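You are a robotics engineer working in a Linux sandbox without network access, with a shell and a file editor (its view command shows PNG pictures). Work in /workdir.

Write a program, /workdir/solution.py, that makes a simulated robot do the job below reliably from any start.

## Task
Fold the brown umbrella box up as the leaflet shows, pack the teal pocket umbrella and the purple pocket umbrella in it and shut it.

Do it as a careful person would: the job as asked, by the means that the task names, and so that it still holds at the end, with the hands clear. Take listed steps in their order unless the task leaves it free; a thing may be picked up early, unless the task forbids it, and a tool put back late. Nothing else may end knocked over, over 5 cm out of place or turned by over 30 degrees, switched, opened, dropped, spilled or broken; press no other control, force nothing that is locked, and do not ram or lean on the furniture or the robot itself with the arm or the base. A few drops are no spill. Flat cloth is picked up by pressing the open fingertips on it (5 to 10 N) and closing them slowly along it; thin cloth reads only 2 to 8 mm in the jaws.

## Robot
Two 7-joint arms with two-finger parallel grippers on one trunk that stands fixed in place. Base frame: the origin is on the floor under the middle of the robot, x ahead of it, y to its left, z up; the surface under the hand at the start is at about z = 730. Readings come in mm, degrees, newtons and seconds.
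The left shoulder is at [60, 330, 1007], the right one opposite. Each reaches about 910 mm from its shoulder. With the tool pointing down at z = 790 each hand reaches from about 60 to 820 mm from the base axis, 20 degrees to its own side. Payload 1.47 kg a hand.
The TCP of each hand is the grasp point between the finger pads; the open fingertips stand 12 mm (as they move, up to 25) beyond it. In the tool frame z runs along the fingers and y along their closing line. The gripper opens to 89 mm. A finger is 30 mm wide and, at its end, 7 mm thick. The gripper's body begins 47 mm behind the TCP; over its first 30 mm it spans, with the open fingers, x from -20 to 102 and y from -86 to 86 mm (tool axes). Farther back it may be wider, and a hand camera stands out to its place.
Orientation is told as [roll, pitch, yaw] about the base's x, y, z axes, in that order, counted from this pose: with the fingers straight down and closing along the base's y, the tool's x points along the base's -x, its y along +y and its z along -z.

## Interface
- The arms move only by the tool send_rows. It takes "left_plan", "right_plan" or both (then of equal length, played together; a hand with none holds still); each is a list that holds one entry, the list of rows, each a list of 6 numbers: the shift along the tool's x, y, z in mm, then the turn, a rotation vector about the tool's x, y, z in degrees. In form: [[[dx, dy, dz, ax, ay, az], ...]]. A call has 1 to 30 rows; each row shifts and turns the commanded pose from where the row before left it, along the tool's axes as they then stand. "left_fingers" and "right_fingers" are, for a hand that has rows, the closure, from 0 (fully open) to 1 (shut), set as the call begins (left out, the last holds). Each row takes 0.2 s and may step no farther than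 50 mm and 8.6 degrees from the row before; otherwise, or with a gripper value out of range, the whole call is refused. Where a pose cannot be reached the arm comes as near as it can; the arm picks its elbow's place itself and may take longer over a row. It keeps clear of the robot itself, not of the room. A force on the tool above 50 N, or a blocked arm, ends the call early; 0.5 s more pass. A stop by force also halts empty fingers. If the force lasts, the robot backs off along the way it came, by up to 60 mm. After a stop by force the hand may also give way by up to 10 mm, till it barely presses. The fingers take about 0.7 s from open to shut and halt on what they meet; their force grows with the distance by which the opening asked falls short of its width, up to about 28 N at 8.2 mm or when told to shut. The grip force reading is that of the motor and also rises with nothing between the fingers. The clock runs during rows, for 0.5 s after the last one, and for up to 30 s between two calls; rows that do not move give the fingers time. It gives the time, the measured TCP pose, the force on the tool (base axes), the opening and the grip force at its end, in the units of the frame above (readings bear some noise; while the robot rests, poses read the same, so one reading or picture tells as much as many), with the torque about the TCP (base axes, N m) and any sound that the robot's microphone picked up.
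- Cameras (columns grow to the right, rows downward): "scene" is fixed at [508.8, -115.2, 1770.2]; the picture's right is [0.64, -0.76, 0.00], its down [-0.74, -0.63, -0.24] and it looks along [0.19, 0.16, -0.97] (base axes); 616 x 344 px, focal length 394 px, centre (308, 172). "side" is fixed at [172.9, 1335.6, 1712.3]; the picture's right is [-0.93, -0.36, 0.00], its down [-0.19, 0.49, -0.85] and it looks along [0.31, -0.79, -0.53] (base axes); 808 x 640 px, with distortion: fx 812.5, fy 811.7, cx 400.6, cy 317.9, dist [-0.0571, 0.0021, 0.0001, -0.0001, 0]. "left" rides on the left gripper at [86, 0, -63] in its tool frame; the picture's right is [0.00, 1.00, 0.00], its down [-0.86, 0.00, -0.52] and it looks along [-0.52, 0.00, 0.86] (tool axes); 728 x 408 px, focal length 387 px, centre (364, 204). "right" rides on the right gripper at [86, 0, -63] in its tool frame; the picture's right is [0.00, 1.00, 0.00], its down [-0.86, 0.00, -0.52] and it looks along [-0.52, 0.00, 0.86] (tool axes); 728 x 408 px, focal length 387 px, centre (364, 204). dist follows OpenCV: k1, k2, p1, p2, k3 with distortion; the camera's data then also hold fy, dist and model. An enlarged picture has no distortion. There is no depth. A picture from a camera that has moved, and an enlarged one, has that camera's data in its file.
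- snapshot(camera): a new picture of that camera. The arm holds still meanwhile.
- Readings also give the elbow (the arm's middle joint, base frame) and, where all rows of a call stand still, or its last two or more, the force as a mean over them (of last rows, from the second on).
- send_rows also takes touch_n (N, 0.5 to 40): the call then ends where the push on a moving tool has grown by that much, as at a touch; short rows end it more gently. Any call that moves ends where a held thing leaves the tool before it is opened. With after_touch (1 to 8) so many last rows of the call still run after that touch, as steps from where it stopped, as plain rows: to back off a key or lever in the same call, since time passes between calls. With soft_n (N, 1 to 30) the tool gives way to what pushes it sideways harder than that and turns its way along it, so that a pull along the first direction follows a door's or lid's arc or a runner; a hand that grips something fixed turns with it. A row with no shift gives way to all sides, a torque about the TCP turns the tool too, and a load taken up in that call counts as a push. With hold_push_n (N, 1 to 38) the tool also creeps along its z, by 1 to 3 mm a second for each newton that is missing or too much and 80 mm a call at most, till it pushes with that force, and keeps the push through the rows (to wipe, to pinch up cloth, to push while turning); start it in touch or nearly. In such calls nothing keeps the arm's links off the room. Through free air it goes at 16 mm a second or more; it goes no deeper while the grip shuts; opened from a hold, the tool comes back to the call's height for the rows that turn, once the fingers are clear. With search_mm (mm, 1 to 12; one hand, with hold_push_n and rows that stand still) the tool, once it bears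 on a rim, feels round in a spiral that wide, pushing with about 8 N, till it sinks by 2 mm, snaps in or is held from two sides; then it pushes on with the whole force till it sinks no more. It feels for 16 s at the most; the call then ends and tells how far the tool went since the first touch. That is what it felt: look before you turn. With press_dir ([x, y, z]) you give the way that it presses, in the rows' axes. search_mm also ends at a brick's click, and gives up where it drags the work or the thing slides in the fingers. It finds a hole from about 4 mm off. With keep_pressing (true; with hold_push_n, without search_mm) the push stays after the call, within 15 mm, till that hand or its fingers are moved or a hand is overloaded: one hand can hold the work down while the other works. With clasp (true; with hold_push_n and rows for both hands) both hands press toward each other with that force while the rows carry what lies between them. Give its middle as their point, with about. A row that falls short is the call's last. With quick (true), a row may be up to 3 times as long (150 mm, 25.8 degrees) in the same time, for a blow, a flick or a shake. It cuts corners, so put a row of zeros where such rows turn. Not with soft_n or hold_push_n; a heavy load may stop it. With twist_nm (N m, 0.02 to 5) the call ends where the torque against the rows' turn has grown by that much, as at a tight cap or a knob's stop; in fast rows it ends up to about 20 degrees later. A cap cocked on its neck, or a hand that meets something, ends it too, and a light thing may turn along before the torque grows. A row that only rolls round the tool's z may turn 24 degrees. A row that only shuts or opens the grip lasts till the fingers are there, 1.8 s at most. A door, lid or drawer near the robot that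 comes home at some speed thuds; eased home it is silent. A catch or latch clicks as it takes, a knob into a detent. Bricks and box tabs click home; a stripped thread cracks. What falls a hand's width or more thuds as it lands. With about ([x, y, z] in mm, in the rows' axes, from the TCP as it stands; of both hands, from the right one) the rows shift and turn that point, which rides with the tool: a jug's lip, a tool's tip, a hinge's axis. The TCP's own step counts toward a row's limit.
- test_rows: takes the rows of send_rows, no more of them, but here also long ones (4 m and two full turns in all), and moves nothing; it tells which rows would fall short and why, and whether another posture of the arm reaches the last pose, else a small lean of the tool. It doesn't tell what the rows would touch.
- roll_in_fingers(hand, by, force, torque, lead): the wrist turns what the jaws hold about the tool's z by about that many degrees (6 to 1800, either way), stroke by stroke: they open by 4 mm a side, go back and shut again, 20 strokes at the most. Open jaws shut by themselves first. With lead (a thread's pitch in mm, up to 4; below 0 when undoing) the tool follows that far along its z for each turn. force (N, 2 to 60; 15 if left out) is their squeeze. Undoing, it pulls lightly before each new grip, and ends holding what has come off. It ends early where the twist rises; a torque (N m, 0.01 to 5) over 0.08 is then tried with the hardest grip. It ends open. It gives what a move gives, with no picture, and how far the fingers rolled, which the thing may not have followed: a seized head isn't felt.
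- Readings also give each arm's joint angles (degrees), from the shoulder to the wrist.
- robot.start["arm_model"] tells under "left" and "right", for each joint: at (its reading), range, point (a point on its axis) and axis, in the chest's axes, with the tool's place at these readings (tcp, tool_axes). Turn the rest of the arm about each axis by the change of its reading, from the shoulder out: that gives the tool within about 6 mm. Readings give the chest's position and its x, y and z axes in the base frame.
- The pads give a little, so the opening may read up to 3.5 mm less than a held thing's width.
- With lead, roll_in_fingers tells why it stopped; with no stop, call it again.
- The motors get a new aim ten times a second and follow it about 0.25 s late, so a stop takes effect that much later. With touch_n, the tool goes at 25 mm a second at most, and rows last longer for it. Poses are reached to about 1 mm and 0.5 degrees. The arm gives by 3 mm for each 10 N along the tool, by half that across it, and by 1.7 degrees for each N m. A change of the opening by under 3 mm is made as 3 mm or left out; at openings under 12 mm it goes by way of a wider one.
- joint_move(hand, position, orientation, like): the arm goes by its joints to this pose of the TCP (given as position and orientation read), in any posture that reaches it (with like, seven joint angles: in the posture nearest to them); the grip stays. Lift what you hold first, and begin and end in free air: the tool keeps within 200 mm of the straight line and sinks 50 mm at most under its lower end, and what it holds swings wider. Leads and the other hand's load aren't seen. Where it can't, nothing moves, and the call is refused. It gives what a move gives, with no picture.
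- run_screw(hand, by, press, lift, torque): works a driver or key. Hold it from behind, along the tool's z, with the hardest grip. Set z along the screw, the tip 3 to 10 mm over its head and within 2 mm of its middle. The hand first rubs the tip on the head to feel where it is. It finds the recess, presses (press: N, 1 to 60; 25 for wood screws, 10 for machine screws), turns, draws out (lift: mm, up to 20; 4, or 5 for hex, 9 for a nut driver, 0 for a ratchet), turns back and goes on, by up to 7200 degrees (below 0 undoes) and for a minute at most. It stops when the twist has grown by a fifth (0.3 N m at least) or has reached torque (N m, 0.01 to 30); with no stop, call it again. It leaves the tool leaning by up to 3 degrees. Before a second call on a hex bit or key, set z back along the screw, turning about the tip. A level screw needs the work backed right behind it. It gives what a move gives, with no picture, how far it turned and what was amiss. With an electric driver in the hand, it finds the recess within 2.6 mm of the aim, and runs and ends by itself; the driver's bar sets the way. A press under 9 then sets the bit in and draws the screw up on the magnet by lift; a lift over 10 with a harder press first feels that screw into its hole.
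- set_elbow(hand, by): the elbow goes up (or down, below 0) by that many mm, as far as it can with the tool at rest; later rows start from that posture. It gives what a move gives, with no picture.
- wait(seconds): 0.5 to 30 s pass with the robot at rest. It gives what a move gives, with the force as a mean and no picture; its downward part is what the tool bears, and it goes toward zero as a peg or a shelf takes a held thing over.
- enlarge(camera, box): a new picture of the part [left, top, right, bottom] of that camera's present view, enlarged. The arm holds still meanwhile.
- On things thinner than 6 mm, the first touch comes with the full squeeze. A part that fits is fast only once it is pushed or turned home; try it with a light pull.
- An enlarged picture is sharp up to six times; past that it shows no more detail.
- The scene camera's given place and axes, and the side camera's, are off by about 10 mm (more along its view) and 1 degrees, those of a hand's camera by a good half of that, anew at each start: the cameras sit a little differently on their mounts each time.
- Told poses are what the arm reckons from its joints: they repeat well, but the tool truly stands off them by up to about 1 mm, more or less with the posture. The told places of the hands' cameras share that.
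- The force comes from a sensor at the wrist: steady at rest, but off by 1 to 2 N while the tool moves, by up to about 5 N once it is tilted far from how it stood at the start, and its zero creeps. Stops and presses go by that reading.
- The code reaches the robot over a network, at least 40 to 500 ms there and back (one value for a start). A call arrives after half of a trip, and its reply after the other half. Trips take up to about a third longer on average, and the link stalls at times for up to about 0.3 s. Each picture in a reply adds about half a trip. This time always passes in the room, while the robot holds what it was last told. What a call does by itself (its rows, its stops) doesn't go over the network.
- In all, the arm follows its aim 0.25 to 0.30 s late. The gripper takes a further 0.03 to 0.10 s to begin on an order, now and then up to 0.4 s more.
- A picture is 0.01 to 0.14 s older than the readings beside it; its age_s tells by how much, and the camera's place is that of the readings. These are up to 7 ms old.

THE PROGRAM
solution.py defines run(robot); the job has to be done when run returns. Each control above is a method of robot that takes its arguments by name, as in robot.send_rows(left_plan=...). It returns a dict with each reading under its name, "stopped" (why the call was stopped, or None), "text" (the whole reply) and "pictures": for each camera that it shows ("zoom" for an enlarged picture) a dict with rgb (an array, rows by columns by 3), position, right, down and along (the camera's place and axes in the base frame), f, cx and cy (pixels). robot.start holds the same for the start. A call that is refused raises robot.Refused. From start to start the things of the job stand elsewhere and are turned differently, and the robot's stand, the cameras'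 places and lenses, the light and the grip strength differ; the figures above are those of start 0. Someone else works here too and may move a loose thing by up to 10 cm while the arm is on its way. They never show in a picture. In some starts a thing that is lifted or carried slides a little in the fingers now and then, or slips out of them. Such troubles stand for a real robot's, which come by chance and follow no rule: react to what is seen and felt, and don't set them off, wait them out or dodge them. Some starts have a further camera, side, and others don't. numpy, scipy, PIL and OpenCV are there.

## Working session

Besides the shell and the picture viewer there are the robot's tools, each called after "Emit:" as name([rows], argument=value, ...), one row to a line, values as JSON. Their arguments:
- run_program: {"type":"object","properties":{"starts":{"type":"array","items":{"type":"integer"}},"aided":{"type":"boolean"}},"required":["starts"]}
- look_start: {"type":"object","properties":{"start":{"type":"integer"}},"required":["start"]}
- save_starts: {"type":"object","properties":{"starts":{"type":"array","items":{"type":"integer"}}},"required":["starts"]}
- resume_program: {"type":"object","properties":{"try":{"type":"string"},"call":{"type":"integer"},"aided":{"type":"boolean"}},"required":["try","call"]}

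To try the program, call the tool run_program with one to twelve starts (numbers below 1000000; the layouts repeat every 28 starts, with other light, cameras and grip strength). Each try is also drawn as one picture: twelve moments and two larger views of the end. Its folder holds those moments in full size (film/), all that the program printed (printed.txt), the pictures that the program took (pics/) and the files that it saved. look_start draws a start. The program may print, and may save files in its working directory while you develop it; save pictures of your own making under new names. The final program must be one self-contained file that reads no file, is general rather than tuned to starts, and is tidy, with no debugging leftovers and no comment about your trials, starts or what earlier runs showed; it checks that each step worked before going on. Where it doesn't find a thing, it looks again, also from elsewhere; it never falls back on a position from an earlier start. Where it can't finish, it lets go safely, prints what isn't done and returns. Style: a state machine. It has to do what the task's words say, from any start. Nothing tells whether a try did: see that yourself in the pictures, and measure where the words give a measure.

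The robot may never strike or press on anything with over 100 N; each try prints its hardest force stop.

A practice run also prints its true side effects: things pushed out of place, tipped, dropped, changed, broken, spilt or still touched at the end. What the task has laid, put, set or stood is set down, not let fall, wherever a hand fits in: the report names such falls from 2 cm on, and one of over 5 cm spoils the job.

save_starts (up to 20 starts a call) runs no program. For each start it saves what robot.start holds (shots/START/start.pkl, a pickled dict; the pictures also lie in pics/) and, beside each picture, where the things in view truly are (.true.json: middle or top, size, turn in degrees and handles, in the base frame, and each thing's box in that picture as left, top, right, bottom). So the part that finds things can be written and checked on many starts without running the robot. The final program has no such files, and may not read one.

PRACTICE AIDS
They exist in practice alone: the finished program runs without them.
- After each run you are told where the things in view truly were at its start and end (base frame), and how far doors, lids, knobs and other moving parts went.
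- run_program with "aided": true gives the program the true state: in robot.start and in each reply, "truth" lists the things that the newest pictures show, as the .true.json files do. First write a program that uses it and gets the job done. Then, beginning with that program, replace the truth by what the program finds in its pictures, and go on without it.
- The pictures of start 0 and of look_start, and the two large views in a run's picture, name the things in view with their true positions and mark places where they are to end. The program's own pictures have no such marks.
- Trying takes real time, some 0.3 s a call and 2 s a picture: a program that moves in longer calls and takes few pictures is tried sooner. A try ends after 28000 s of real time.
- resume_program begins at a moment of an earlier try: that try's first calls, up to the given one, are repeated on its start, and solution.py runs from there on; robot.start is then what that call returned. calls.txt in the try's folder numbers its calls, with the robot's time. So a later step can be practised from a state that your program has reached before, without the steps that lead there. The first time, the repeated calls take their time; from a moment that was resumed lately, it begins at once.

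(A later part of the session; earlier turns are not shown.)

Emit:
run_program(starts=[22,123,127,134,151,154,162,179], aided=true)

```text
start 22: the program ran to its end; ended at 634 s after 314 calls; force stops 0; side effects: none; picture: runs/038_start22/film.png
truly, at the start (base frame, mm): brown umbrella box middle [545.0, -7.0, 731.0], turned -68.0 degrees; teal pocket umbrella middle [574.0, 263.0, 744.0], turned -90.0 degrees; brown umbrella box inside top [546.0, -6.0, 733.0], turned -68.0 degrees; purple pocket umbrella middle [567.0, -245.0, 744.0], turned -113.0 degrees; brown umbrella box right front ear middle [507.0, -155.0, 731.0], turned to -0.0 degrees (shut 90.0, open 0.0); brown umbrella box left side middle [498.0, 107.0, 731.0], turned to 0.0 degrees (shut 90.0, open 0.0); brown umbrella box left front ear middle [415.0, 73.0, 731.0], turned to -0.0 degrees (shut 90.0, open 0.0); brown umbrella box inner wall middle [417.0, -59.0, 731.0], turned to 0.0 degrees (shut 90.0, open 0.0); brown umbrella box wall top middle [440.0, -50.0, 731.0], turned to -0.0 degrees (shut 90.0, open 0.0); brown umbrella box left back ear middle [579.0, 140.0, 731.0], turned to 0.0 degrees (shut 90.0, open 0.0); brown umbrella box front wall middle [463.0, -40.0, 731.0], turned to -0.0 degrees (shut 90.0, open 0.0); brown umbrella box right side middle [591.0, -121.0, 731.0], turned to 0.0 degrees (shut 90.0, open 0.0); brown umbrella box left lid wing middle [663.0, 163.0, 731.0], turned to 0.0 degrees (shut 90.0, open 0.0); brown umbrella box back wall middle [626.0, 26.0, 731.0], turned to -0.0 degrees (shut 90.0, open 0.0); brown umbrella box right back ear middle [672.0, -88.0, 731.0], turned to 0.0 degrees (shut 90.0, open 0.0); brown umbrella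 box lid middle [703.0, 57.0, 731.0], turned to -0.0 degrees (shut 90.0, open 0.0)
truly, at the end (base frame, mm): brown umbrella box middle [473.0, -83.0, 731.0], turned 0.0 degrees; teal pocket umbrella middle [472.0, -46.0, 747.0], turned -90.0 degrees; brown umbrella box inside top [473.0, -81.0, 733.0], turned 0.0 degrees; purple pocket umbrella middle [473.0, -105.0, 747.0], turned -90.0 degrees; brown umbrella box wall top middle [474.0, -147.0, 775.0], turned to 86.2 degrees (shut 90.0, open 0.0); brown umbrella box front wall middle [474.0, -150.0, 753.0], turned to 89.3 degrees (shut 90.0, open 0.0); brown umbrella box lid flap middle [474.0, -138.0, 756.0], turned to 85.9 degrees (shut 90.0, open 0.0); brown umbrella box inner wall middle [474.0, -143.0, 754.0], turned to 92.8 degrees (shut 90.0, open 0.0); brown umbrella box lid middle [473.0, -76.0, 774.0], turned to 93.6 degrees (shut 90.0, open 0.0); brown umbrella box right front ear middle [548.0, -146.0, 753.0], turned to 89.5 degrees (shut 90.0, open 0.0); brown umbrella box left front ear middle [399.0, -147.0, 753.0], turned to 89.5 degrees (shut 90.0, open 0.0); brown umbrella box right lid wing middle [571.0, -78.0, 758.0], turned to 87.4 degrees (shut 90.0, open 0.0); brown umbrella box left lid wing middle [376.0, -79.0, 758.0], turned to 87.4 degrees (shut 90.0, open 0.0); brown umbrella box right side middle [575.0, -83.0, 753.0], turned to 89.2 degrees (shut 90.0, open 0.0); brown umbrella box left side middle [372.0, -83.0, 753.0], turned to 89.2 degrees (shut 90.0, open 0.0); brown umbrella box back wall middle [473.0, -15.0, 753.0], turned to 87.1 degrees (shut 90.0, open 0.0)
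truly, parts that move: brown umbrella box right front ear turns from 90 (shut) to 0 (open) degrees: -0 at the start, -19.4 to 133.9 on the way, 89.5 at the end; brown umbrella box left side turns from 90 (shut) to 0 (open) degrees: 0 at the start, 0 to 141.3 on the way, 89.2 at the end; brown umbrella box left front ear turns from 90 (shut) to 0 (open) degrees: -0 at the start, -14.4 to 135 on the way, 89.5 at the end; brown umbrella box inner wall turns from 90 (shut) to 0 (open) degrees: 0 at the start, 0 to 108.9 on the way, 92.8 at the end; brown umbrella box wall top turns from 90 (shut) to 0 (open) degrees: -0 at the start, -0 to 97.6 on the way, 86.2 at the end; brown umbrella box left back ear turns from 90 (shut) to 0 (open) degrees: 0 at the start, -14.4 to 154.7 on the way, 89.7 at the end; brown umbrella box front wall turns from 90 (shut) to 0 (open) degrees: -0 at the start, -0 to 90.7 on the way, 89.3 at the end; brown umbrella box right side turns from 90 (shut) to 0 (open) degrees: 0 at the start, 0 to 142.9 on the way, 89.2 at the end
shut: sabotage

start 123: the program ran to its end; ended at 833 s after 370 calls; force stops 0; side effects: none; picture: runs/038_start123/film.png
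truly, at the start (base frame, mm): brown umbrella box middle [572.0, -110.0, 731.0], turned -85.0 degrees; teal pocket umbrella middle [573.0, 169.0, 744.0], turned -119.0 degrees; brown umbrella box inside top [574.0, -110.0, 733.0], turned -85.0 degrees; purple pocket umbrella middle [567.0, -362.0, 744.0], turned -100.0 degrees; brown umbrella box right front ear middle [493.0, -240.0, 731.0], turned to -0.0 degrees (shut 90.0, open 0.0); brown umbrella box right side middle [583.0, -232.0, 731.0], turned to 0.0 degrees (shut 90.0, open 0.0); brown umbrella box right back ear middle [670.0, -224.0, 731.0], turned to 0.0 degrees (shut 90.0, open 0.0); brown umbrella box front wall middle [484.0, -118.0, 731.0], turned to -0.0 degrees (shut 90.0, open 0.0); brown umbrella box wall top middle [459.0, -120.0, 731.0], turned to -0.0 degrees (shut 90.0, open 0.0); brown umbrella box inner wall middle [435.0, -122.0, 731.0], turned to 0.0 degrees (shut 90.0, open 0.0); brown umbrella box right lid wing middle [755.0, -207.0, 731.0], turned to 0.0 degrees (shut 90.0, open 0.0); brown umbrella box back wall middle [660.0, -102.0, 731.0], turned to -0.0 degrees (shut 90.0, open 0.0); brown umbrella box lid middle [742.0, -94.0, 731.0], turned to -0.0 degrees (shut 90.0, open 0.0); brown umbrella box left front ear middle [471.0, 5.0, 731.0], turned to -0.0 degrees (shut 90.0, open 0.0); brown umbrella box left side middle [561.0, 13.0, 731.0], turned to 0.0 degrees (shut 90.0, open 0.0); brown umbrella box left back ear middle [648.0, 21.0, 731.0], turned to 0.0 degrees (shut 90.0, open 0.0)
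truly, at the end (base frame, mm): brown umbrella box middle [472.0, -23.0, 731.0], turned -179.0 degrees; teal pocket umbrella middle [472.0, 0.0, 747.0], turned -89.0 degrees; brown umbrella box inside top [472.0, -24.0, 733.0], turned -179.0 degrees; purple pocket umbrella middle [473.0, -60.0, 747.0], turned -89.0 degrees; brown umbrella box wall top middle [471.0, 41.0, 775.0], turned to 85.4 degrees (shut 90.0, open 0.0); brown umbrella box lid flap middle [474.0, -75.0, 900.0], turned to -0.5 degrees (shut 90.0, open 0.0); brown umbrella box front wall middle [471.0, 44.0, 753.0], turned to 89.3 degrees (shut 90.0, open 0.0); brown umbrella box inner wall middle [471.0, 37.0, 754.0], turned to 93.6 degrees (shut 90.0, open 0.0); brown umbrella box lid middle [474.0, -98.0, 824.0], turned to 54.8 degrees (shut 90.0, open 0.0); brown umbrella box left front ear middle [546.0, 43.0, 753.0], turned to 89.5 degrees (shut 90.0, open 0.0); brown umbrella box right front ear middle [396.0, 39.0, 753.0], turned to 89.5 degrees (shut 90.0, open 0.0); brown umbrella box right lid wing middle [375.0, -84.0, 822.0], turned to 83.8 degrees (shut 90.0, open 0.0); brown umbrella box left lid wing middle [572.0, -79.0, 822.0], turned to 85.2 degrees (shut 90.0, open 0.0); brown umbrella box left side middle [574.0, -20.0, 753.0], turned to 88.9 degrees (shut 90.0, open 0.0); brown umbrella box right side middle [371.0, -25.0, 753.0], turned to 89.2 degrees (shut 90.0, open 0.0); brown umbrella box back wall middle [474.0, -103.0, 749.0], turned to 52.1 degrees (shut 90.0, open 0.0)
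truly, parts that move: brown umbrella box right front ear turns from 90 (shut) to 0 (open) degrees: -0 at the start, -19.2 to 134.9 on the way, 89.5 at the end; brown umbrella box right side turns from 90 (shut) to 0 (open) degrees: 0 at the start, 0 to 142.9 on the way, 89.2 at the end; brown umbrella box right back ear turns from 90 (shut) to 0 (open) degrees: 0 at the start, -19.2 to 154.4 on the way, 88.9 at the end; brown umbrella box front wall turns from 90 (shut) to 0 (open) degrees: -0 at the start, -0 to 90.6 on the way, 89.3 at the end; brown umbrella box wall top turns from 90 (shut) to 0 (open) degrees: -0 at the start, -0 to 97.9 on the way, 85.4 at the end; brown umbrella box inner wall turns from 90 (shut) to 0 (open) degrees: 0 at the start, 0 to 109.4 on the way, 93.6 at the end; brown umbrella box right lid wing turns from 90 (shut) to 0 (open) degrees: 0 at the start, 0 to 143.5 on the way, 83.8 at the end; brown umbrella box back wall turns from 90 (shut) to 0 (open) degrees: -0 at the start, -0.2 to 90.6 on the way, 52.1 at the end
shut: sabotage
Not done: the step "shut" did not work out, nor were the steps after it taken.

start 127: the program ran to its end; ended at 661 s after 314 calls; force stops 0; side effects: none; picture: runs/038_start127/film.png
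truly, at the start (base frame, mm): brown umbrella box middle [477.0, 41.0, 731.0], turned -75.0 degrees; teal pocket umbrella middle [504.0, 275.0, 744.0], turned -82.0 degrees; brown umbrella box inside top [479.0, 42.0, 733.0], turned -75.0 degrees; purple pocket umbrella middle [514.0, -236.0, 744.0], turned -83.0 degrees; brown umbrella box left back ear middle [531.0, 182.0, 731.0], turned to 0.0 degrees (shut 90.0, open 0.0); brown umbrella box left side middle [446.0, 160.0, 731.0], turned to 0.0 degrees (shut 90.0, open 0.0); brown umbrella box left lid wing middle [617.0, 195.0, 731.0], turned to 0.0 degrees (shut 90.0, open 0.0); brown umbrella box left front ear middle [359.0, 137.0, 731.0], turned to -0.0 degrees (shut 90.0, open 0.0); brown umbrella box back wall middle [563.0, 64.0, 731.0], turned to -0.0 degrees (shut 90.0, open 0.0); brown umbrella box lid middle [643.0, 85.0, 731.0], turned to -0.0 degrees (shut 90.0, open 0.0); brown umbrella box front wall middle [392.0, 19.0, 731.0], turned to -0.0 degrees (shut 90.0, open 0.0); brown umbrella box wall top middle [368.0, 13.0, 731.0], turned to -0.0 degrees (shut 90.0, open 0.0); brown umbrella box right front ear middle [421.0, -101.0, 731.0], turned to -0.0 degrees (shut 90.0, open 0.0); brown umbrella box right side middle [508.0, -78.0, 731.0], turned to 0.0 degrees (shut 90.0, open 0.0); brown umbrella box lid flap middle [719.0, 104.0, 731.0], turned to 0.0 degrees (shut 90.0, open 0.0); brown umbrella box inner wall middle [344.0, 6.0, 731.0], turned to 0.0 degrees (shut 90.0, open 0.0)
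truly, at the end (base frame, mm): brown umbrella box middle [419.0, -94.0, 731.0], turned 0.0 degrees; teal pocket umbrella middle [418.0, -58.0, 747.0], turned -90.0 degrees; brown umbrella box inside top [419.0, -92.0, 733.0], turned 0.0 degrees; purple pocket umbrella middle [419.0, -114.0, 747.0], turned -90.0 degrees; brown umbrella box wall top middle [419.0, -158.0, 775.0], turned to 85.1 degrees (shut 90.0, open 0.0); brown umbrella box front wall middle [419.0, -161.0, 753.0], turned to 89.3 degrees (shut 90.0, open 0.0); brown umbrella box inner wall middle [419.0, -154.0, 754.0], turned to 93.9 degrees (shut 90.0, open 0.0); brown umbrella box lid flap middle [419.0, -149.0, 753.0], turned to 84.9 degrees (shut 90.0, open 0.0); brown umbrella box lid middle [419.0, -87.0, 772.0], turned to 94.6 degrees (shut 90.0, open 0.0); brown umbrella box left front ear middle [344.0, -158.0, 753.0], turned to 89.5 degrees (shut 90.0, open 0.0); brown umbrella box right front ear middle [494.0, -157.0, 753.0], turned to 89.5 degrees (shut 90.0, open 0.0); brown umbrella box left lid wing middle [321.0, -89.0, 756.0], turned to 87.4 degrees (shut 90.0, open 0.0); brown umbrella box right lid wing middle [517.0, -89.0, 756.0], turned to 87.5 degrees (shut 90.0, open 0.0); brown umbrella box left side middle [317.0, -94.0, 753.0], turned to 89.5 degrees (shut 90.0, open 0.0); brown umbrella box right side middle [521.0, -94.0, 753.0], turned to 89.7 degrees (shut 90.0, open 0.0); brown umbrella box back wall middle [419.0, -26.0, 753.0], turned to 87.2 degrees (shut 90.0, open 0.0)
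truly, parts that move: brown umbrella box left back ear turns from 90 (shut) to 0 (open) degrees: 0 at the start, -18.6 to 154.2 on the way, 89.7 at the end; brown umbrella box left side turns from 90 (shut) to 0 (open) degrees: 0 at the start, 0 to 142.6 on the way, 89.5 at the end; brown umbrella box left lid wing turns from 90 (shut) to 0 (open) degrees: 0 at the start, 0 to 145.2 on the way, 87.4 at the end; brown umbrella box left front ear turns from 90 (shut) to 0 (open) degrees: -0 at the start, -18.6 to 134.5 on the way, 89.5 at the end; brown umbrella box back wall turns from 90 (shut) to 0 (open) degrees: -0 at the start, -0.1 to 90.6 on the way, 87.2 at the end; brown umbrella box lid turns from 90 (shut) to 0 (open) degrees: -0 at the start, -0.1 to 94.6 on the way, 94.6 at the end; brown umbrella box front wall turns from 90 (shut) to 0 (open) degrees: -0 at the start, -0 to 90.7 on the way, 89.3 at the end; brown umbrella box wall top turns from 90 (shut) to 0 (open) degrees: -0 at the start, -0 to 97.9 on the way, 85.1 at the end
shut: sabotage

start 134: the program ran to its end; ended at 840 s after 335 calls; force stops 0; side effects: none; picture: runs/038_start134/film.png
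truly, at the start (base frame, mm): brown umbrella box middle [545.0, -7.0, 731.0], turned -68.0 degrees; teal pocket umbrella middle [574.0, 263.0, 744.0], turned -90.0 degrees; brown umbrella box inside top [546.0, -6.0, 733.0], turned -68.0 degrees; purple pocket umbrella middle [567.0, -245.0, 744.0], turned -113.0 degrees; brown umbrella box right front ear middle [507.0, -155.0, 731.0], turned to -0.0 degrees (shut 90.0, open 0.0); brown umbrella box left side middle [498.0, 107.0, 731.0], turned to 0.0 degrees (shut 90.0, open 0.0); brown umbrella box left back ear middle [579.0, 140.0, 731.0], turned to 0.0 degrees (shut 90.0, open 0.0); brown umbrella box right side middle [591.0, -121.0, 731.0], turned to 0.0 degrees (shut 90.0, open 0.0); brown umbrella box left front ear middle [415.0, 73.0, 731.0], turned to -0.0 degrees (shut 90.0, open 0.0); brown umbrella box wall top middle [440.0, -50.0, 731.0], turned to -0.0 degrees (shut 90.0, open 0.0); brown umbrella box inner wall middle [417.0, -59.0, 731.0], turned to 0.0 degrees (shut 90.0, open 0.0); brown umbrella box left lid wing middle [663.0, 163.0, 731.0], turned to 0.0 degrees (shut 90.0, open 0.0); brown umbrella box front wall middle [463.0, -40.0, 731.0], turned to -0.0 degrees (shut 90.0, open 0.0); brown umbrella box back wall middle [626.0, 26.0, 731.0], turned to -0.0 degrees (shut 90.0, open 0.0); brown umbrella box right back ear middle [672.0, -88.0, 731.0], turned to 0.0 degrees (shut 90.0, open 0.0); brown umbrella box lid middle [703.0, 57.0, 731.0], turned to -0.0 degrees (shut 90.0, open 0.0)
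truly, at the end (base frame, mm): brown umbrella box middle [475.0, -84.0, 731.0], turned 1.0 degrees; teal pocket umbrella middle [474.0, -47.0, 747.0], turned -89.0 degrees; brown umbrella box inside top [475.0, -83.0, 733.0], turned 1.0 degrees; purple pocket umbrella middle [476.0, -106.0, 747.0], turned -89.0 degrees; brown umbrella box wall top middle [475.0, -148.0, 775.0], turned to 85.6 degrees (shut 90.0, open 0.0); brown umbrella box front wall middle [475.0, -151.0, 753.0], turned to 89.3 degrees (shut 90.0, open 0.0); brown umbrella box inner wall middle [475.0, -144.0, 754.0], turned to 93.5 degrees (shut 90.0, open 0.0); brown umbrella box lid flap middle [475.0, -140.0, 755.0], turned to 86.1 degrees (shut 90.0, open 0.0); brown umbrella box lid middle [474.0, -78.0, 773.0], turned to 93.5 degrees (shut 90.0, open 0.0); brown umbrella box right front ear middle [550.0, -147.0, 753.0], turned to 89.5 degrees (shut 90.0, open 0.0); brown umbrella box left front ear middle [401.0, -149.0, 753.0], turned to 89.5 degrees (shut 90.0, open 0.0); brown umbrella box right lid wing middle [572.0, -79.0, 757.0], turned to 87.4 degrees (shut 90.0, open 0.0); brown umbrella box left lid wing middle [377.0, -81.0, 757.0], turned to 87.4 degrees (shut 90.0, open 0.0); brown umbrella box right side middle [576.0, -83.0, 753.0], turned to 89.3 degrees (shut 90.0, open 0.0); brown umbrella box left side middle [373.0, -86.0, 753.0], turned to 89.3 degrees (shut 90.0, open 0.0); brown umbrella box back wall middle [474.0, -17.0, 753.0], turned to 87.7 degrees (shut 90.0, open 0.0)
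truly, parts that move: brown umbrella box right front ear turns from 90 (shut) to 0 (open) degrees: -0 at the start, -18 to 135.4 on the way, 89.5 at the end; brown umbrella box left side turns from 90 (shut) to 0 (open) degrees: 0 at the start, 0 to 142.2 on the way, 89.3 at the end; brown umbrella box left back ear turns from 90 (shut) to 0 (open) degrees: 0 at the start, -17.5 to 154.8 on the way, 90.1 at the end; brown umbrella box right side turns from 90 (shut) to 0 (open) degrees: 0 at the start, 0 to 142.4 on the way, 89.3 at the end; brown umbrella box left front ear turns from 90 (shut) to 0 (open) degrees: -0 at the start, -17.5 to 134.8 on the way, 89.5 at the end; brown umbrella box wall top turns from 90 (shut) to 0 (open) degrees: -0 at the start, -0 to 97.7 on the way, 85.6 at the end; brown umbrella box inner wall turns from 90 (shut) to 0 (open) degrees: 0 at the start, 0 to 110.6 on the way, 93.5 at the end; brown umbrella box left lid wing turns from 90 (shut) to 0 (open) degrees: 0 at the start, 0 to 146 on the way, 87.4 at the end
pack: a finger met something on its way down
shut: sabotage

start 151: the program ran to its end; ended at 745 s after 304 calls; force stops 0; side effects: none; picture: runs/038_start151/film.png
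truly, at the start (base frame, mm): brown umbrella box middle [572.0, -109.0, 731.0], turned -85.0 degrees; teal pocket umbrella middle [573.0, 170.0, 744.0], turned -119.0 degrees; brown umbrella box inside top [574.0, -109.0, 733.0], turned -85.0 degrees; purple pocket umbrella middle [567.0, -362.0, 744.0], turned -100.0 degrees; brown umbrella box right front ear middle [493.0, -240.0, 731.0], turned to -0.0 degrees (shut 90.0, open 0.0); brown umbrella box right side middle [583.0, -232.0, 731.0], turned to 0.0 degrees (shut 90.0, open 0.0); brown umbrella box inner wall middle [435.0, -122.0, 731.0], turned to 0.0 degrees (shut 90.0, open 0.0); brown umbrella box wall top middle [459.0, -120.0, 731.0], turned to -0.0 degrees (shut 90.0, open 0.0); brown umbrella box front wall middle [484.0, -117.0, 731.0], turned to -0.0 degrees (shut 90.0, open 0.0); brown umbrella box right back ear middle [670.0, -224.0, 731.0], turned to 0.0 degrees (shut 90.0, open 0.0); brown umbrella box back wall middle [660.0, -101.0, 731.0], turned to -0.0 degrees (shut 90.0, open 0.0); brown umbrella box left front ear middle [471.0, 5.0, 731.0], turned to -0.0 degrees (shut 90.0, open 0.0); brown umbrella box right lid wing middle [755.0, -206.0, 731.0], turned to 0.0 degrees (shut 90.0, open 0.0); brown umbrella box left side middle [561.0, 13.0, 731.0], turned to 0.0 degrees (shut 90.0, open 0.0)
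truly, at the end (base frame, mm): brown umbrella box middle [469.0, 4.0, 731.0], turned 180.0 degrees; teal pocket umbrella middle [468.0, 26.0, 747.0], turned -90.0 degrees; brown umbrella box inside top [469.0, 2.0, 733.0], turned 180.0 degrees; purple pocket umbrella middle [467.0, -34.0, 747.0], turned -90.0 degrees; brown umbrella box wall top middle [469.0, 68.0, 775.0], turned to 83.5 degrees (shut 90.0, open 0.0); brown umbrella box lid flap middle [469.0, 59.0, 756.0], turned to 86.1 degrees (shut 90.0, open 0.0); brown umbrella box front wall middle [469.0, 71.0, 753.0], turned to 89.3 degrees (shut 90.0, open 0.0); brown umbrella box inner wall middle [469.0, 64.0, 754.0], turned to 95.4 degrees (shut 90.0, open 0.0); brown umbrella box lid middle [469.0, -3.0, 774.0], turned to 93.4 degrees (shut 90.0, open 0.0); brown umbrella box right front ear middle [395.0, 68.0, 753.0], turned to 89.5 degrees (shut 90.0, open 0.0); brown umbrella box left front ear middle [544.0, 67.0, 753.0], turned to 89.5 degrees (shut 90.0, open 0.0); brown umbrella box right lid wing middle [371.0, 0.0, 758.0], turned to 87.4 degrees (shut 90.0, open 0.0); brown umbrella box left lid wing middle [567.0, -1.0, 758.0], turned to 87.3 degrees (shut 90.0, open 0.0); brown umbrella box right side middle [367.0, 5.0, 753.0], turned to 89.5 degrees (shut 90.0, open 0.0); brown umbrella box left side middle [571.0, 3.0, 753.0], turned to 89.2 degrees (shut 90.0, open 0.0); brown umbrella box back wall middle [469.0, -64.0, 753.0], turned to 87.1 degrees (shut 90.0, open 0.0)
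truly, parts that move: brown umbrella box right front ear turns from 90 (shut) to 0 (open) degrees: -0 at the start, -15.9 to 134.2 on the way, 89.5 at the end; brown umbrella box right side turns from 90 (shut) to 0 (open) degrees: 0 at the start, 0 to 141.6 on the way, 89.5 at the end; brown umbrella box inner wall turns from 90 (shut) to 0 (open) degrees: 0 at the start, 0 to 111.2 on the way, 95.4 at the end; brown umbrella box wall top turns from 90 (shut) to 0 (open) degrees: -0 at the start, -0 to 97.6 on the way, 83.5 at the end; brown umbrella box front wall turns from 90 (shut) to 0 (open) degrees: -0 at the start, -0 to 90.6 on the way, 89.3 at the end; brown umbrella box right back ear turns from 90 (shut) to 0 (open) degrees: 0 at the start, -15.8 to 154.3 on the way, 85.3 at the end; brown umbrella box back wall turns from 90 (shut) to 0 (open) degrees: -0 at the start, -0.1 to 90.6 on the way, 87.1 at the end; brown umbrella box left front ear turns from 90 (shut) to 0 (open) degrees: -0 at the start, -14.8 to 132.9 on the way, 89.5 at the end

start 154: the program ran to its end; ended at 779 s after 314 calls; force stops 0; side effects: none; picture: runs/038_start154/film.png
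truly, at the start (base frame, mm): brown umbrella box middle [481.0, 25.0, 731.0], turned -77.0 degrees; teal pocket umbrella middle [488.0, 273.0, 744.0], turned -85.0 degrees; brown umbrella box inside top [483.0, 25.0, 733.0], turned -77.0 degrees; purple pocket umbrella middle [517.0, -242.0, 744.0], turned -83.0 degrees; brown umbrella box right side middle [509.0, -95.0, 731.0], turned to 0.0 degrees (shut 90.0, open 0.0); brown umbrella box right back ear middle [594.0, -75.0, 731.0], turned to 0.0 degrees (shut 90.0, open 0.0); brown umbrella box right front ear middle [421.0, -115.0, 731.0], turned to -0.0 degrees (shut 90.0, open 0.0); brown umbrella box left side middle [454.0, 145.0, 731.0], turned to 0.0 degrees (shut 90.0, open 0.0); brown umbrella box left front ear middle [366.0, 125.0, 731.0], turned to -0.0 degrees (shut 90.0, open 0.0); brown umbrella box right lid wing middle [676.0, -46.0, 731.0], turned to 0.0 degrees (shut 90.0, open 0.0); brown umbrella box left back ear middle [539.0, 164.0, 731.0], turned to 0.0 degrees (shut 90.0, open 0.0); brown umbrella box front wall middle [395.0, 5.0, 731.0], turned to -0.0 degrees (shut 90.0, open 0.0); brown umbrella box wall top middle [371.0, 0.0, 731.0], turned to -0.0 degrees (shut 90.0, open 0.0); brown umbrella box back wall middle [567.0, 45.0, 731.0], turned to -0.0 degrees (shut 90.0, open 0.0); brown umbrella box inner wall middle [347.0, -6.0, 731.0], turned to 0.0 degrees (shut 90.0, open 0.0); brown umbrella box left lid wing middle [626.0, 174.0, 731.0], turned to 0.0 degrees (shut 90.0, open 0.0)
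truly, at the end (base frame, mm): brown umbrella box middle [420.0, -95.0, 731.0], turned 1.0 degrees; teal pocket umbrella middle [419.0, -57.0, 747.0], turned -90.0 degrees; brown umbrella box inside top [420.0, -94.0, 733.0], turned 1.0 degrees; purple pocket umbrella middle [419.0, -117.0, 747.0], turned -89.0 degrees; brown umbrella box wall top middle [420.0, -159.0, 775.0], turned to 87.1 degrees (shut 90.0, open 0.0); brown umbrella box lid flap middle [420.0, -151.0, 757.0], turned to 86.2 degrees (shut 90.0, open 0.0); brown umbrella box front wall middle [421.0, -162.0, 753.0], turned to 89.3 degrees (shut 90.0, open 0.0); brown umbrella box inner wall middle [420.0, -155.0, 754.0], turned to 92.0 degrees (shut 90.0, open 0.0); brown umbrella box lid middle [420.0, -88.0, 774.0], turned to 93.2 degrees (shut 90.0, open 0.0); brown umbrella box left front ear middle [346.0, -160.0, 753.0], turned to 89.5 degrees (shut 90.0, open 0.0); brown umbrella box right front ear middle [495.0, -158.0, 753.0], turned to 89.5 degrees (shut 90.0, open 0.0); brown umbrella box left lid wing middle [322.0, -92.0, 758.0], turned to 87.3 degrees (shut 90.0, open 0.0); brown umbrella box right lid wing middle [517.0, -90.0, 758.0], turned to 87.4 degrees (shut 90.0, open 0.0); brown umbrella box right side middle [521.0, -94.0, 753.0], turned to 89.6 degrees (shut 90.0, open 0.0); brown umbrella box left side middle [318.0, -97.0, 753.0], turned to 89.1 degrees (shut 90.0, open 0.0); brown umbrella box back wall middle [419.0, -28.0, 753.0], turned to 87.0 degrees (shut 90.0, open 0.0)
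truly, parts that move: brown umbrella box right side turns from 90 (shut) to 0 (open) degrees: 0 at the start, 0 to 142.4 on the way, 89.6 at the end; brown umbrella box right back ear turns from 90 (shut) to 0 (open) degrees: 0 at the start, -18 to 154.4 on the way, 89.8 at the end; brown umbrella box right front ear turns from 90 (shut) to 0 (open) degrees: -0 at the start, -18 to 134.2 on the way, 89.5 at the end; brown umbrella box left side turns from 90 (shut) to 0 (open) degrees: 0 at the start, 0 to 141.2 on the way, 89.1 at the end; brown umbrella box left front ear turns from 90 (shut) to 0 (open) degrees: -0 at the start, -14.3 to 136 on the way, 89.5 at the end; brown umbrella box right lid wing turns from 90 (shut) to 0 (open) degrees: 0 at the start, 0 to 143.8 on the way, 87.4 at the end; brown umbrella box left back ear turns from 90 (shut) to 0 (open) degrees: 0 at the start, -14.2 to 154.2 on the way, 89.7 at the end; brown umbrella box front wall turns from 90 (shut) to 0 (open) degrees: -0 at the start, -0 to 90.7 on the way, 89.3 at the end
shut: sabotage

start 162: the program ran to its end; ended at 656 s after 315 calls; force stops 0; side effects: none; picture: runs/038_start162/film.png
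truly, at the start (base frame, mm): brown umbrella box middle [545.0, -7.0, 731.0], turned -68.0 degrees; teal pocket umbrella middle [574.0, 263.0, 744.0], turned -90.0 degrees; brown umbrella box inside top [546.0, -6.0, 733.0], turned -68.0 degrees; purple pocket umbrella middle [567.0, -245.0, 744.0], turned -113.0 degrees; brown umbrella box right front ear middle [507.0, -155.0, 731.0], turned to -0.0 degrees (shut 90.0, open 0.0); brown umbrella box right side middle [591.0, -121.0, 731.0], turned to 0.0 degrees (shut 90.0, open 0.0); brown umbrella box right back ear middle [672.0, -88.0, 731.0], turned to 0.0 degrees (shut 90.0, open 0.0); brown umbrella box front wall middle [463.0, -40.0, 731.0], turned to -0.0 degrees (shut 90.0, open 0.0); brown umbrella box wall top middle [440.0, -50.0, 731.0], turned to -0.0 degrees (shut 90.0, open 0.0); brown umbrella box inner wall middle [417.0, -59.0, 731.0], turned to 0.0 degrees (shut 90.0, open 0.0); brown umbrella box left side middle [498.0, 107.0, 731.0], turned to 0.0 degrees (shut 90.0, open 0.0); brown umbrella box left front ear middle [415.0, 73.0, 731.0], turned to -0.0 degrees (shut 90.0, open 0.0); brown umbrella box right lid wing middle [748.0, -46.0, 731.0], turned to 0.0 degrees (shut 90.0, open 0.0); brown umbrella box back wall middle [626.0, 26.0, 731.0], turned to -0.0 degrees (shut 90.0, open 0.0); brown umbrella box left back ear middle [579.0, 140.0, 731.0], turned to 0.0 degrees (shut 90.0, open 0.0); brown umbrella box lid middle [703.0, 57.0, 731.0], turned to -0.0 degrees (shut 90.0, open 0.0)
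truly, at the end (base frame, mm): brown umbrella box middle [470.0, -84.0, 731.0], turned 0.0 degrees; teal pocket umbrella middle [469.0, -46.0, 747.0], turned -90.0 degrees; brown umbrella box inside top [470.0, -83.0, 733.0], turned 0.0 degrees; purple pocket umbrella middle [470.0, -106.0, 747.0], turned -90.0 degrees; brown umbrella box wall top middle [470.0, -148.0, 775.0], turned to 85.7 degrees (shut 90.0, open 0.0); brown umbrella box front wall middle [470.0, -151.0, 753.0], turned to 89.3 degrees (shut 90.0, open 0.0); brown umbrella box lid flap middle [470.0, -140.0, 756.0], turned to 85.9 degrees (shut 90.0, open 0.0); brown umbrella box inner wall middle [470.0, -144.0, 754.0], turned to 93.3 degrees (shut 90.0, open 0.0); brown umbrella box lid middle [470.0, -77.0, 774.0], turned to 93.6 degrees (shut 90.0, open 0.0); brown umbrella box right front ear middle [545.0, -148.0, 753.0], turned to 89.5 degrees (shut 90.0, open 0.0); brown umbrella box left front ear middle [395.0, -148.0, 753.0], turned to 89.5 degrees (shut 90.0, open 0.0); brown umbrella box right lid wing middle [568.0, -80.0, 758.0], turned to 87.4 degrees (shut 90.0, open 0.0); brown umbrella box left lid wing middle [372.0, -80.0, 758.0], turned to 87.4 degrees (shut 90.0, open 0.0); brown umbrella box right side middle [572.0, -84.0, 753.0], turned to 89.3 degrees (shut 90.0, open 0.0); brown umbrella box left side middle [368.0, -85.0, 753.0], turned to 89.2 degrees (shut 90.0, open 0.0); brown umbrella box back wall middle [470.0, -17.0, 753.0], turned to 87.1 degrees (shut 90.0, open 0.0)
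truly, parts that move: brown umbrella box right front ear turns from 90 (shut) to 0 (open) degrees: -0 at the start, -16.5 to 134.7 on the way, 89.5 at the end; brown umbrella box right side turns from 90 (shut) to 0 (open) degrees: 0 at the start, 0 to 141.9 on the way, 89.3 at the end; brown umbrella box right back ear turns from 90 (shut) to 0 (open) degrees: 0 at the start, -16.5 to 153.6 on the way, 89.2 at the end; brown umbrella box front wall turns from 90 (shut) to 0 (open) degrees: -0 at the start, -0 to 90.6 on the way, 89.3 at the end; brown umbrella box wall top turns from 90 (shut) to 0 (open) degrees: -0 at the start, -0 to 97.5 on the way, 85.7 at the end; brown umbrella box inner wall turns from 90 (shut) to 0 (open) degrees: 0 at the start, 0 to 110.9 on the way, 93.3 at the end; brown umbrella box left side turns from 90 (shut) to 0 (open) degrees: 0 at the start, 0 to 140.5 on the way, 89.2 at the end; brown umbrella box left front ear turns from 90 (shut) to 0 (open) degrees: -0 at the start, -12.8 to 133.9 on the way, 89.5 at the end
shut: sabotage

start 179: the program ran to its end; ended at 715 s after 305 calls; force stops 0; side effects: none; picture: runs/038_start179/film.png
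truly, at the start (base frame, mm): brown umbrella box middle [572.0, -109.0, 731.0], turned -85.0 degrees; teal pocket umbrella middle [573.0, 170.0, 744.0], turned -119.0 degrees; brown umbrella box inside top [574.0, -109.0, 733.0], turned -85.0 degrees; purple pocket umbrella middle [567.0, -362.0, 744.0], turned -100.0 degrees; brown umbrella box left front ear middle [471.0, 5.0, 731.0], turned to -0.0 degrees (shut 90.0, open 0.0); brown umbrella box left side middle [561.0, 13.0, 731.0], turned to 0.0 degrees (shut 90.0, open 0.0); brown umbrella box left back ear middle [648.0, 21.0, 731.0], turned to 0.0 degrees (shut 90.0, open 0.0); brown umbrella box front wall middle [484.0, -117.0, 731.0], turned to -0.0 degrees (shut 90.0, open 0.0); brown umbrella box wall top middle [459.0, -120.0, 731.0], turned to -0.0 degrees (shut 90.0, open 0.0); brown umbrella box inner wall middle [435.0, -122.0, 731.0], turned to 0.0 degrees (shut 90.0, open 0.0); brown umbrella box left lid wing middle [735.0, 19.0, 731.0], turned to 0.0 degrees (shut 90.0, open 0.0); brown umbrella box back wall middle [660.0, -101.0, 731.0], turned to -0.0 degrees (shut 90.0, open 0.0); brown umbrella box right front ear middle [493.0, -240.0, 731.0], turned to -0.0 degrees (shut 90.0, open 0.0); brown umbrella box lid middle [742.0, -94.0, 731.0], turned to -0.0 degrees (shut 90.0, open 0.0); brown umbrella box right side middle [583.0, -232.0, 731.0], turned to 0.0 degrees (shut 90.0, open 0.0); brown umbrella box right back ear middle [670.0, -224.0, 731.0], turned to 0.0 degrees (shut 90.0, open 0.0)
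truly, at the end (base frame, mm): brown umbrella box middle [470.0, 5.0, 731.0], turned 180.0 degrees; teal pocket umbrella middle [470.0, 25.0, 747.0], turned -91.0 degrees; brown umbrella box inside top [470.0, 4.0, 733.0], turned 180.0 degrees; purple pocket umbrella middle [469.0, -30.0, 747.0], turned -90.0 degrees; brown umbrella box wall top middle [470.0, 69.0, 775.0], turned to 84.2 degrees (shut 90.0, open 0.0); brown umbrella box front wall middle [470.0, 72.0, 753.0], turned to 89.3 degrees (shut 90.0, open 0.0); brown umbrella box inner wall middle [470.0, 65.0, 754.0], turned to 94.8 degrees (shut 90.0, open 0.0); brown umbrella box lid flap middle [470.0, 61.0, 755.0], turned to 85.7 degrees (shut 90.0, open 0.0); brown umbrella box lid middle [470.0, -2.0, 773.0], turned to 93.9 degrees (shut 90.0, open 0.0); brown umbrella box left front ear middle [545.0, 69.0, 753.0], turned to 89.5 degrees (shut 90.0, open 0.0); brown umbrella box right front ear middle [396.0, 69.0, 753.0], turned to 89.5 degrees (shut 90.0, open 0.0); brown umbrella box left lid wing middle [568.0, 1.0, 757.0], turned to 87.4 degrees (shut 90.0, open 0.0); brown umbrella box right lid wing middle [372.0, 1.0, 757.0], turned to 87.4 degrees (shut 90.0, open 0.0); brown umbrella box left side middle [572.0, 5.0, 753.0], turned to 89.3 degrees (shut 90.0, open 0.0); brown umbrella box right side middle [368.0, 6.0, 753.0], turned to 89.4 degrees (shut 90.0, open 0.0); brown umbrella box back wall middle [470.0, -62.0, 753.0], turned to 87.1 degrees (shut 90.0, open 0.0)
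truly, parts that move: brown umbrella box left front ear turns from 90 (shut) to 0 (open) degrees: -0 at the start, -13.1 to 134.6 on the way, 89.5 at the end; brown umbrella box left side turns from 90 (shut) to 0 (open) degrees: 0 at the start, 0 to 140.6 on the way, 89.3 at the end; brown umbrella box left back ear turns from 90 (shut) to 0 (open) degrees: 0 at the start, -13.1 to 153.3 on the way, 84.5 at the end; brown umbrella box front wall turns from 90 (shut) to 0 (open) degrees: -0 at the start, -0 to 90.6 on the way, 89.3 at the end; brown umbrella box wall top turns from 90 (shut) to 0 (open) degrees: -0 at the start, -0 to 97.7 on the way, 84.2 at the end; brown umbrella box inner wall turns from 90 (shut) to 0 (open) degrees: 0 at the start, 0 to 110.9 on the way, 94.8 at the end; brown umbrella box left lid wing turns from 90 (shut) to 0 (open) degrees: 0 at the start, 0 to 142.9 on the way, 87.4 at the end; brown umbrella box back wall turns from 90 (shut) to 0 (open) degrees: -0 at the start, -0.2 to 90.6 on the way, 87.1 at the end
```

```bash
cd /workdir && ls && wc -l src/*.py && ls runs | tail -20
```

```text
dev
exp.py
exp_side.py
pics
runs
shots
solution.py
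src
start0
tools
view
   42 src/a_head.py
   96 src/b_model.py
  272 src/c_vision.py
  160 src/d_arms.py
  452 src/e_job.py
  283 src/f_states.py
 1305 total
034_start100
034_start101
034_start102
034_start103
034_start104
034_start105
034_start106
034_start107
034_start108
034_start109
034_start110
034_start111
038_start123
038_start127
038_start134
038_start151
038_start154
038_start162
038_start179
038_start22
```

```bash
cd /workdir && cat src/a_head.py src/b_model.py
```

```text
"""Fold the umbrella box, pack both umbrellas and shut it.

Box frame: origin under the middle of the base, u toward the lid, v to its left, z up.
Lengths are in mm, angles in degrees, forces in N.
"""
import re
from collections import Counter
from contextlib import suppress
from itertools import combinations

import cv2
import numpy as np
from numpy.lib.stride_tricks import sliding_window_view
from scipy.ndimage import map_coordinates
from scipy.spatial.transform import Rotation

HANDS = ('left', 'right')
SIGN = {'left': 1, 'right': -1}
OTHER = {'left': 'right', 'right': 'left'}
UP = np.array([0.0, 0.0, 1.0])


class Trouble(Exception):
    """A step did not work out."""


def turned(vector):
    return Rotation.from_rotvec(vector, degrees=True).as_matrix()


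def about_z(angle):
    return turned([0, 0, angle])


def heading(angle):
    return np.array([np.cos(np.radians(angle)), np.sin(np.radians(angle))])


def wrapped(angle, period=360):
    return (angle + period / 2) % period - period / 2


# ---------------------------------------------------------------- shapes

CARD = 2.6
MID = CARD / 2
SIDE_V, EAR_U, WALL_U, WING_V, FLAP_U = 101.5, 63.2, 66.6, 97.0, 232.6
WALL_HEIGHT = 45.5


def mirrored(half):
    return half + [(u, -v) for u, v in reversed(half)]


def blank():
    """The panels, parents first: (parent, point on the crease, way to the free edge, outline)."""
    panels = {
        'base': (None, None, None, mirrored([(-WALL_U, SIDE_V), (WALL_U, SIDE_V)])),
        'front wall': ('base', (-WALL_U, 0), (-1, 0), mirrored([(-109.5, 102.8), (-WALL_U, 102.8)])),
        'wall top': ('front wall', (-109.5, 0), (-1, 0), mirrored([(-116.5, 99), (-109.5, 99)])),
        'inner wall': ('wall top', (-116.5, 0), (-1, 0), mirrored([(-156, 95.7), (-116.5, 98.7)])),
        'back wall': ('base', (WALL_U, 0), (1, 0), mirrored([(WALL_U, 102), (109.7, 102)])),
        'lid': ('back wall', (109.7, 0), (1, 0), mirrored([(109.7, WING_V), (FLAP_U, WING_V)])),
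        'flap': ('lid', (FLAP_U, 0), (1, 0), mirrored([(FLAP_U, 92), (267, 80.5)])),
    }
    for hand, s in SIGN.items():
        def flipped(outline):
            return [(u, s * v) for u, v in outline]
        side = hand + ' side'
        panels[side] = ('base', (0, s * SIDE_V), (0, s), flipped(
            [(-63.8, SIDE_V), (-63.8, 144.5), (63.8, 144.5), (63.8, SIDE_V)]))
        panels[hand + ' front ear'] = (side, (-EAR_U, 0), (-1, 0), flipped(
            [(-EAR_U, 104.5), (-117.7, 104.5), (-117.7, 132.5), (-99, 142), (-EAR_U, 142)]))
        panels[hand + ' back ear'] = (side, (EAR_U, 0), (1, 0), flipped(
            [(EAR_U, 104.5), (113, 104.5), (113, 132.5), (94, 142), (EAR_U, 142)]))
        panels[hand + ' wing'] = ('lid', (0, s * WING_V), (0, s), flipped(
            [(116, WING_V), (117, 104), (122, 111), (130, 118), (140, 124.5), (154, 131.3), (212.5, 131.3),
             (225.5, WING_V)]))
        panels[hand + ' tab'] = ('inner wall', None, None, flipped(
            [(-156, 39), (-159, 41), (-159, 71.5), (-156, 73.5)]))
    return panels


PANELS = blank()
SPLITS = np.cumsum([2 * len(panel[3]) for panel in PANELS.values()])[:-1]


def panel_frames(folds):
    """Where each panel lies in the box frame, as (rotation, shift) of its flat outline."""
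    frames = {None: (np.eye(3), np.zeros(3))}
    for name, (parent, point, way, _) in PANELS.items():
        axes, shift = frames[parent]
        if folds.get(name):
            pivot = np.array([*point, MID])
            bend = turned(np.array([way[1], -way[0], 0]) * folds[name])
            axes, shift = axes @ bend, shift + axes @ (pivot - bend @ pivot)
        frames[name] = axes, shift
    return frames


def box_solids(folds):
    frames = panel_frames(folds)
    return [np.array([(u, v, z) for z in (0, CARD) for u, v in panel[3]]) @ frames[name][0].T + frames[name][1]
            for name, panel in PANELS.items()]


def box_points(folds):
    """Points spread evenly over the card."""
    frames, points = panel_frames(folds), []
    for name, panel in PANELS.items():
        corners = np.float32(panel[3])
        grid = np.mgrid[-155:270:10, -145:150:10].reshape(2, -1).T
        flat = [(u, v, MID) for u, v in grid.tolist() if cv2.pointPolygonTest(corners, (u, v), False) > 0]
        points.append(np.reshape(flat, (-1, 3)) @ frames[name][0].T + frames[name][1])
    return np.vstack(points)


def placed(points, place):
    """Points of a thing's own frame in the base frame; place is (x, y, z, yaw)."""
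    return np.asarray(points, float) @ about_z(place[3]).T + place[:3]


def within(points, place):
    """Points of the base frame in a thing's own frame."""
    return (np.asarray(points, float) - place[:3]) @ about_z(place[3])


def patch(u_range, v_range):
    return np.array([(u, v, 0) for u in u_range for v in v_range], float)


def clearance(zones, umbrella):
    """The least distance between an umbrella and convex zones on the table; below 0 where they overlap."""
    rim = placed(patch(np.linspace(-85, 85, 18), (-23, 0, 23)), umbrella)[:, :2].tolist()
    hulls = [cv2.convexHull(np.float32(zone[:, :2])) for zone in zones]
    return -max(cv2.pointPolygonTest(hull, point, True) for hull in hulls for point in rim)
```

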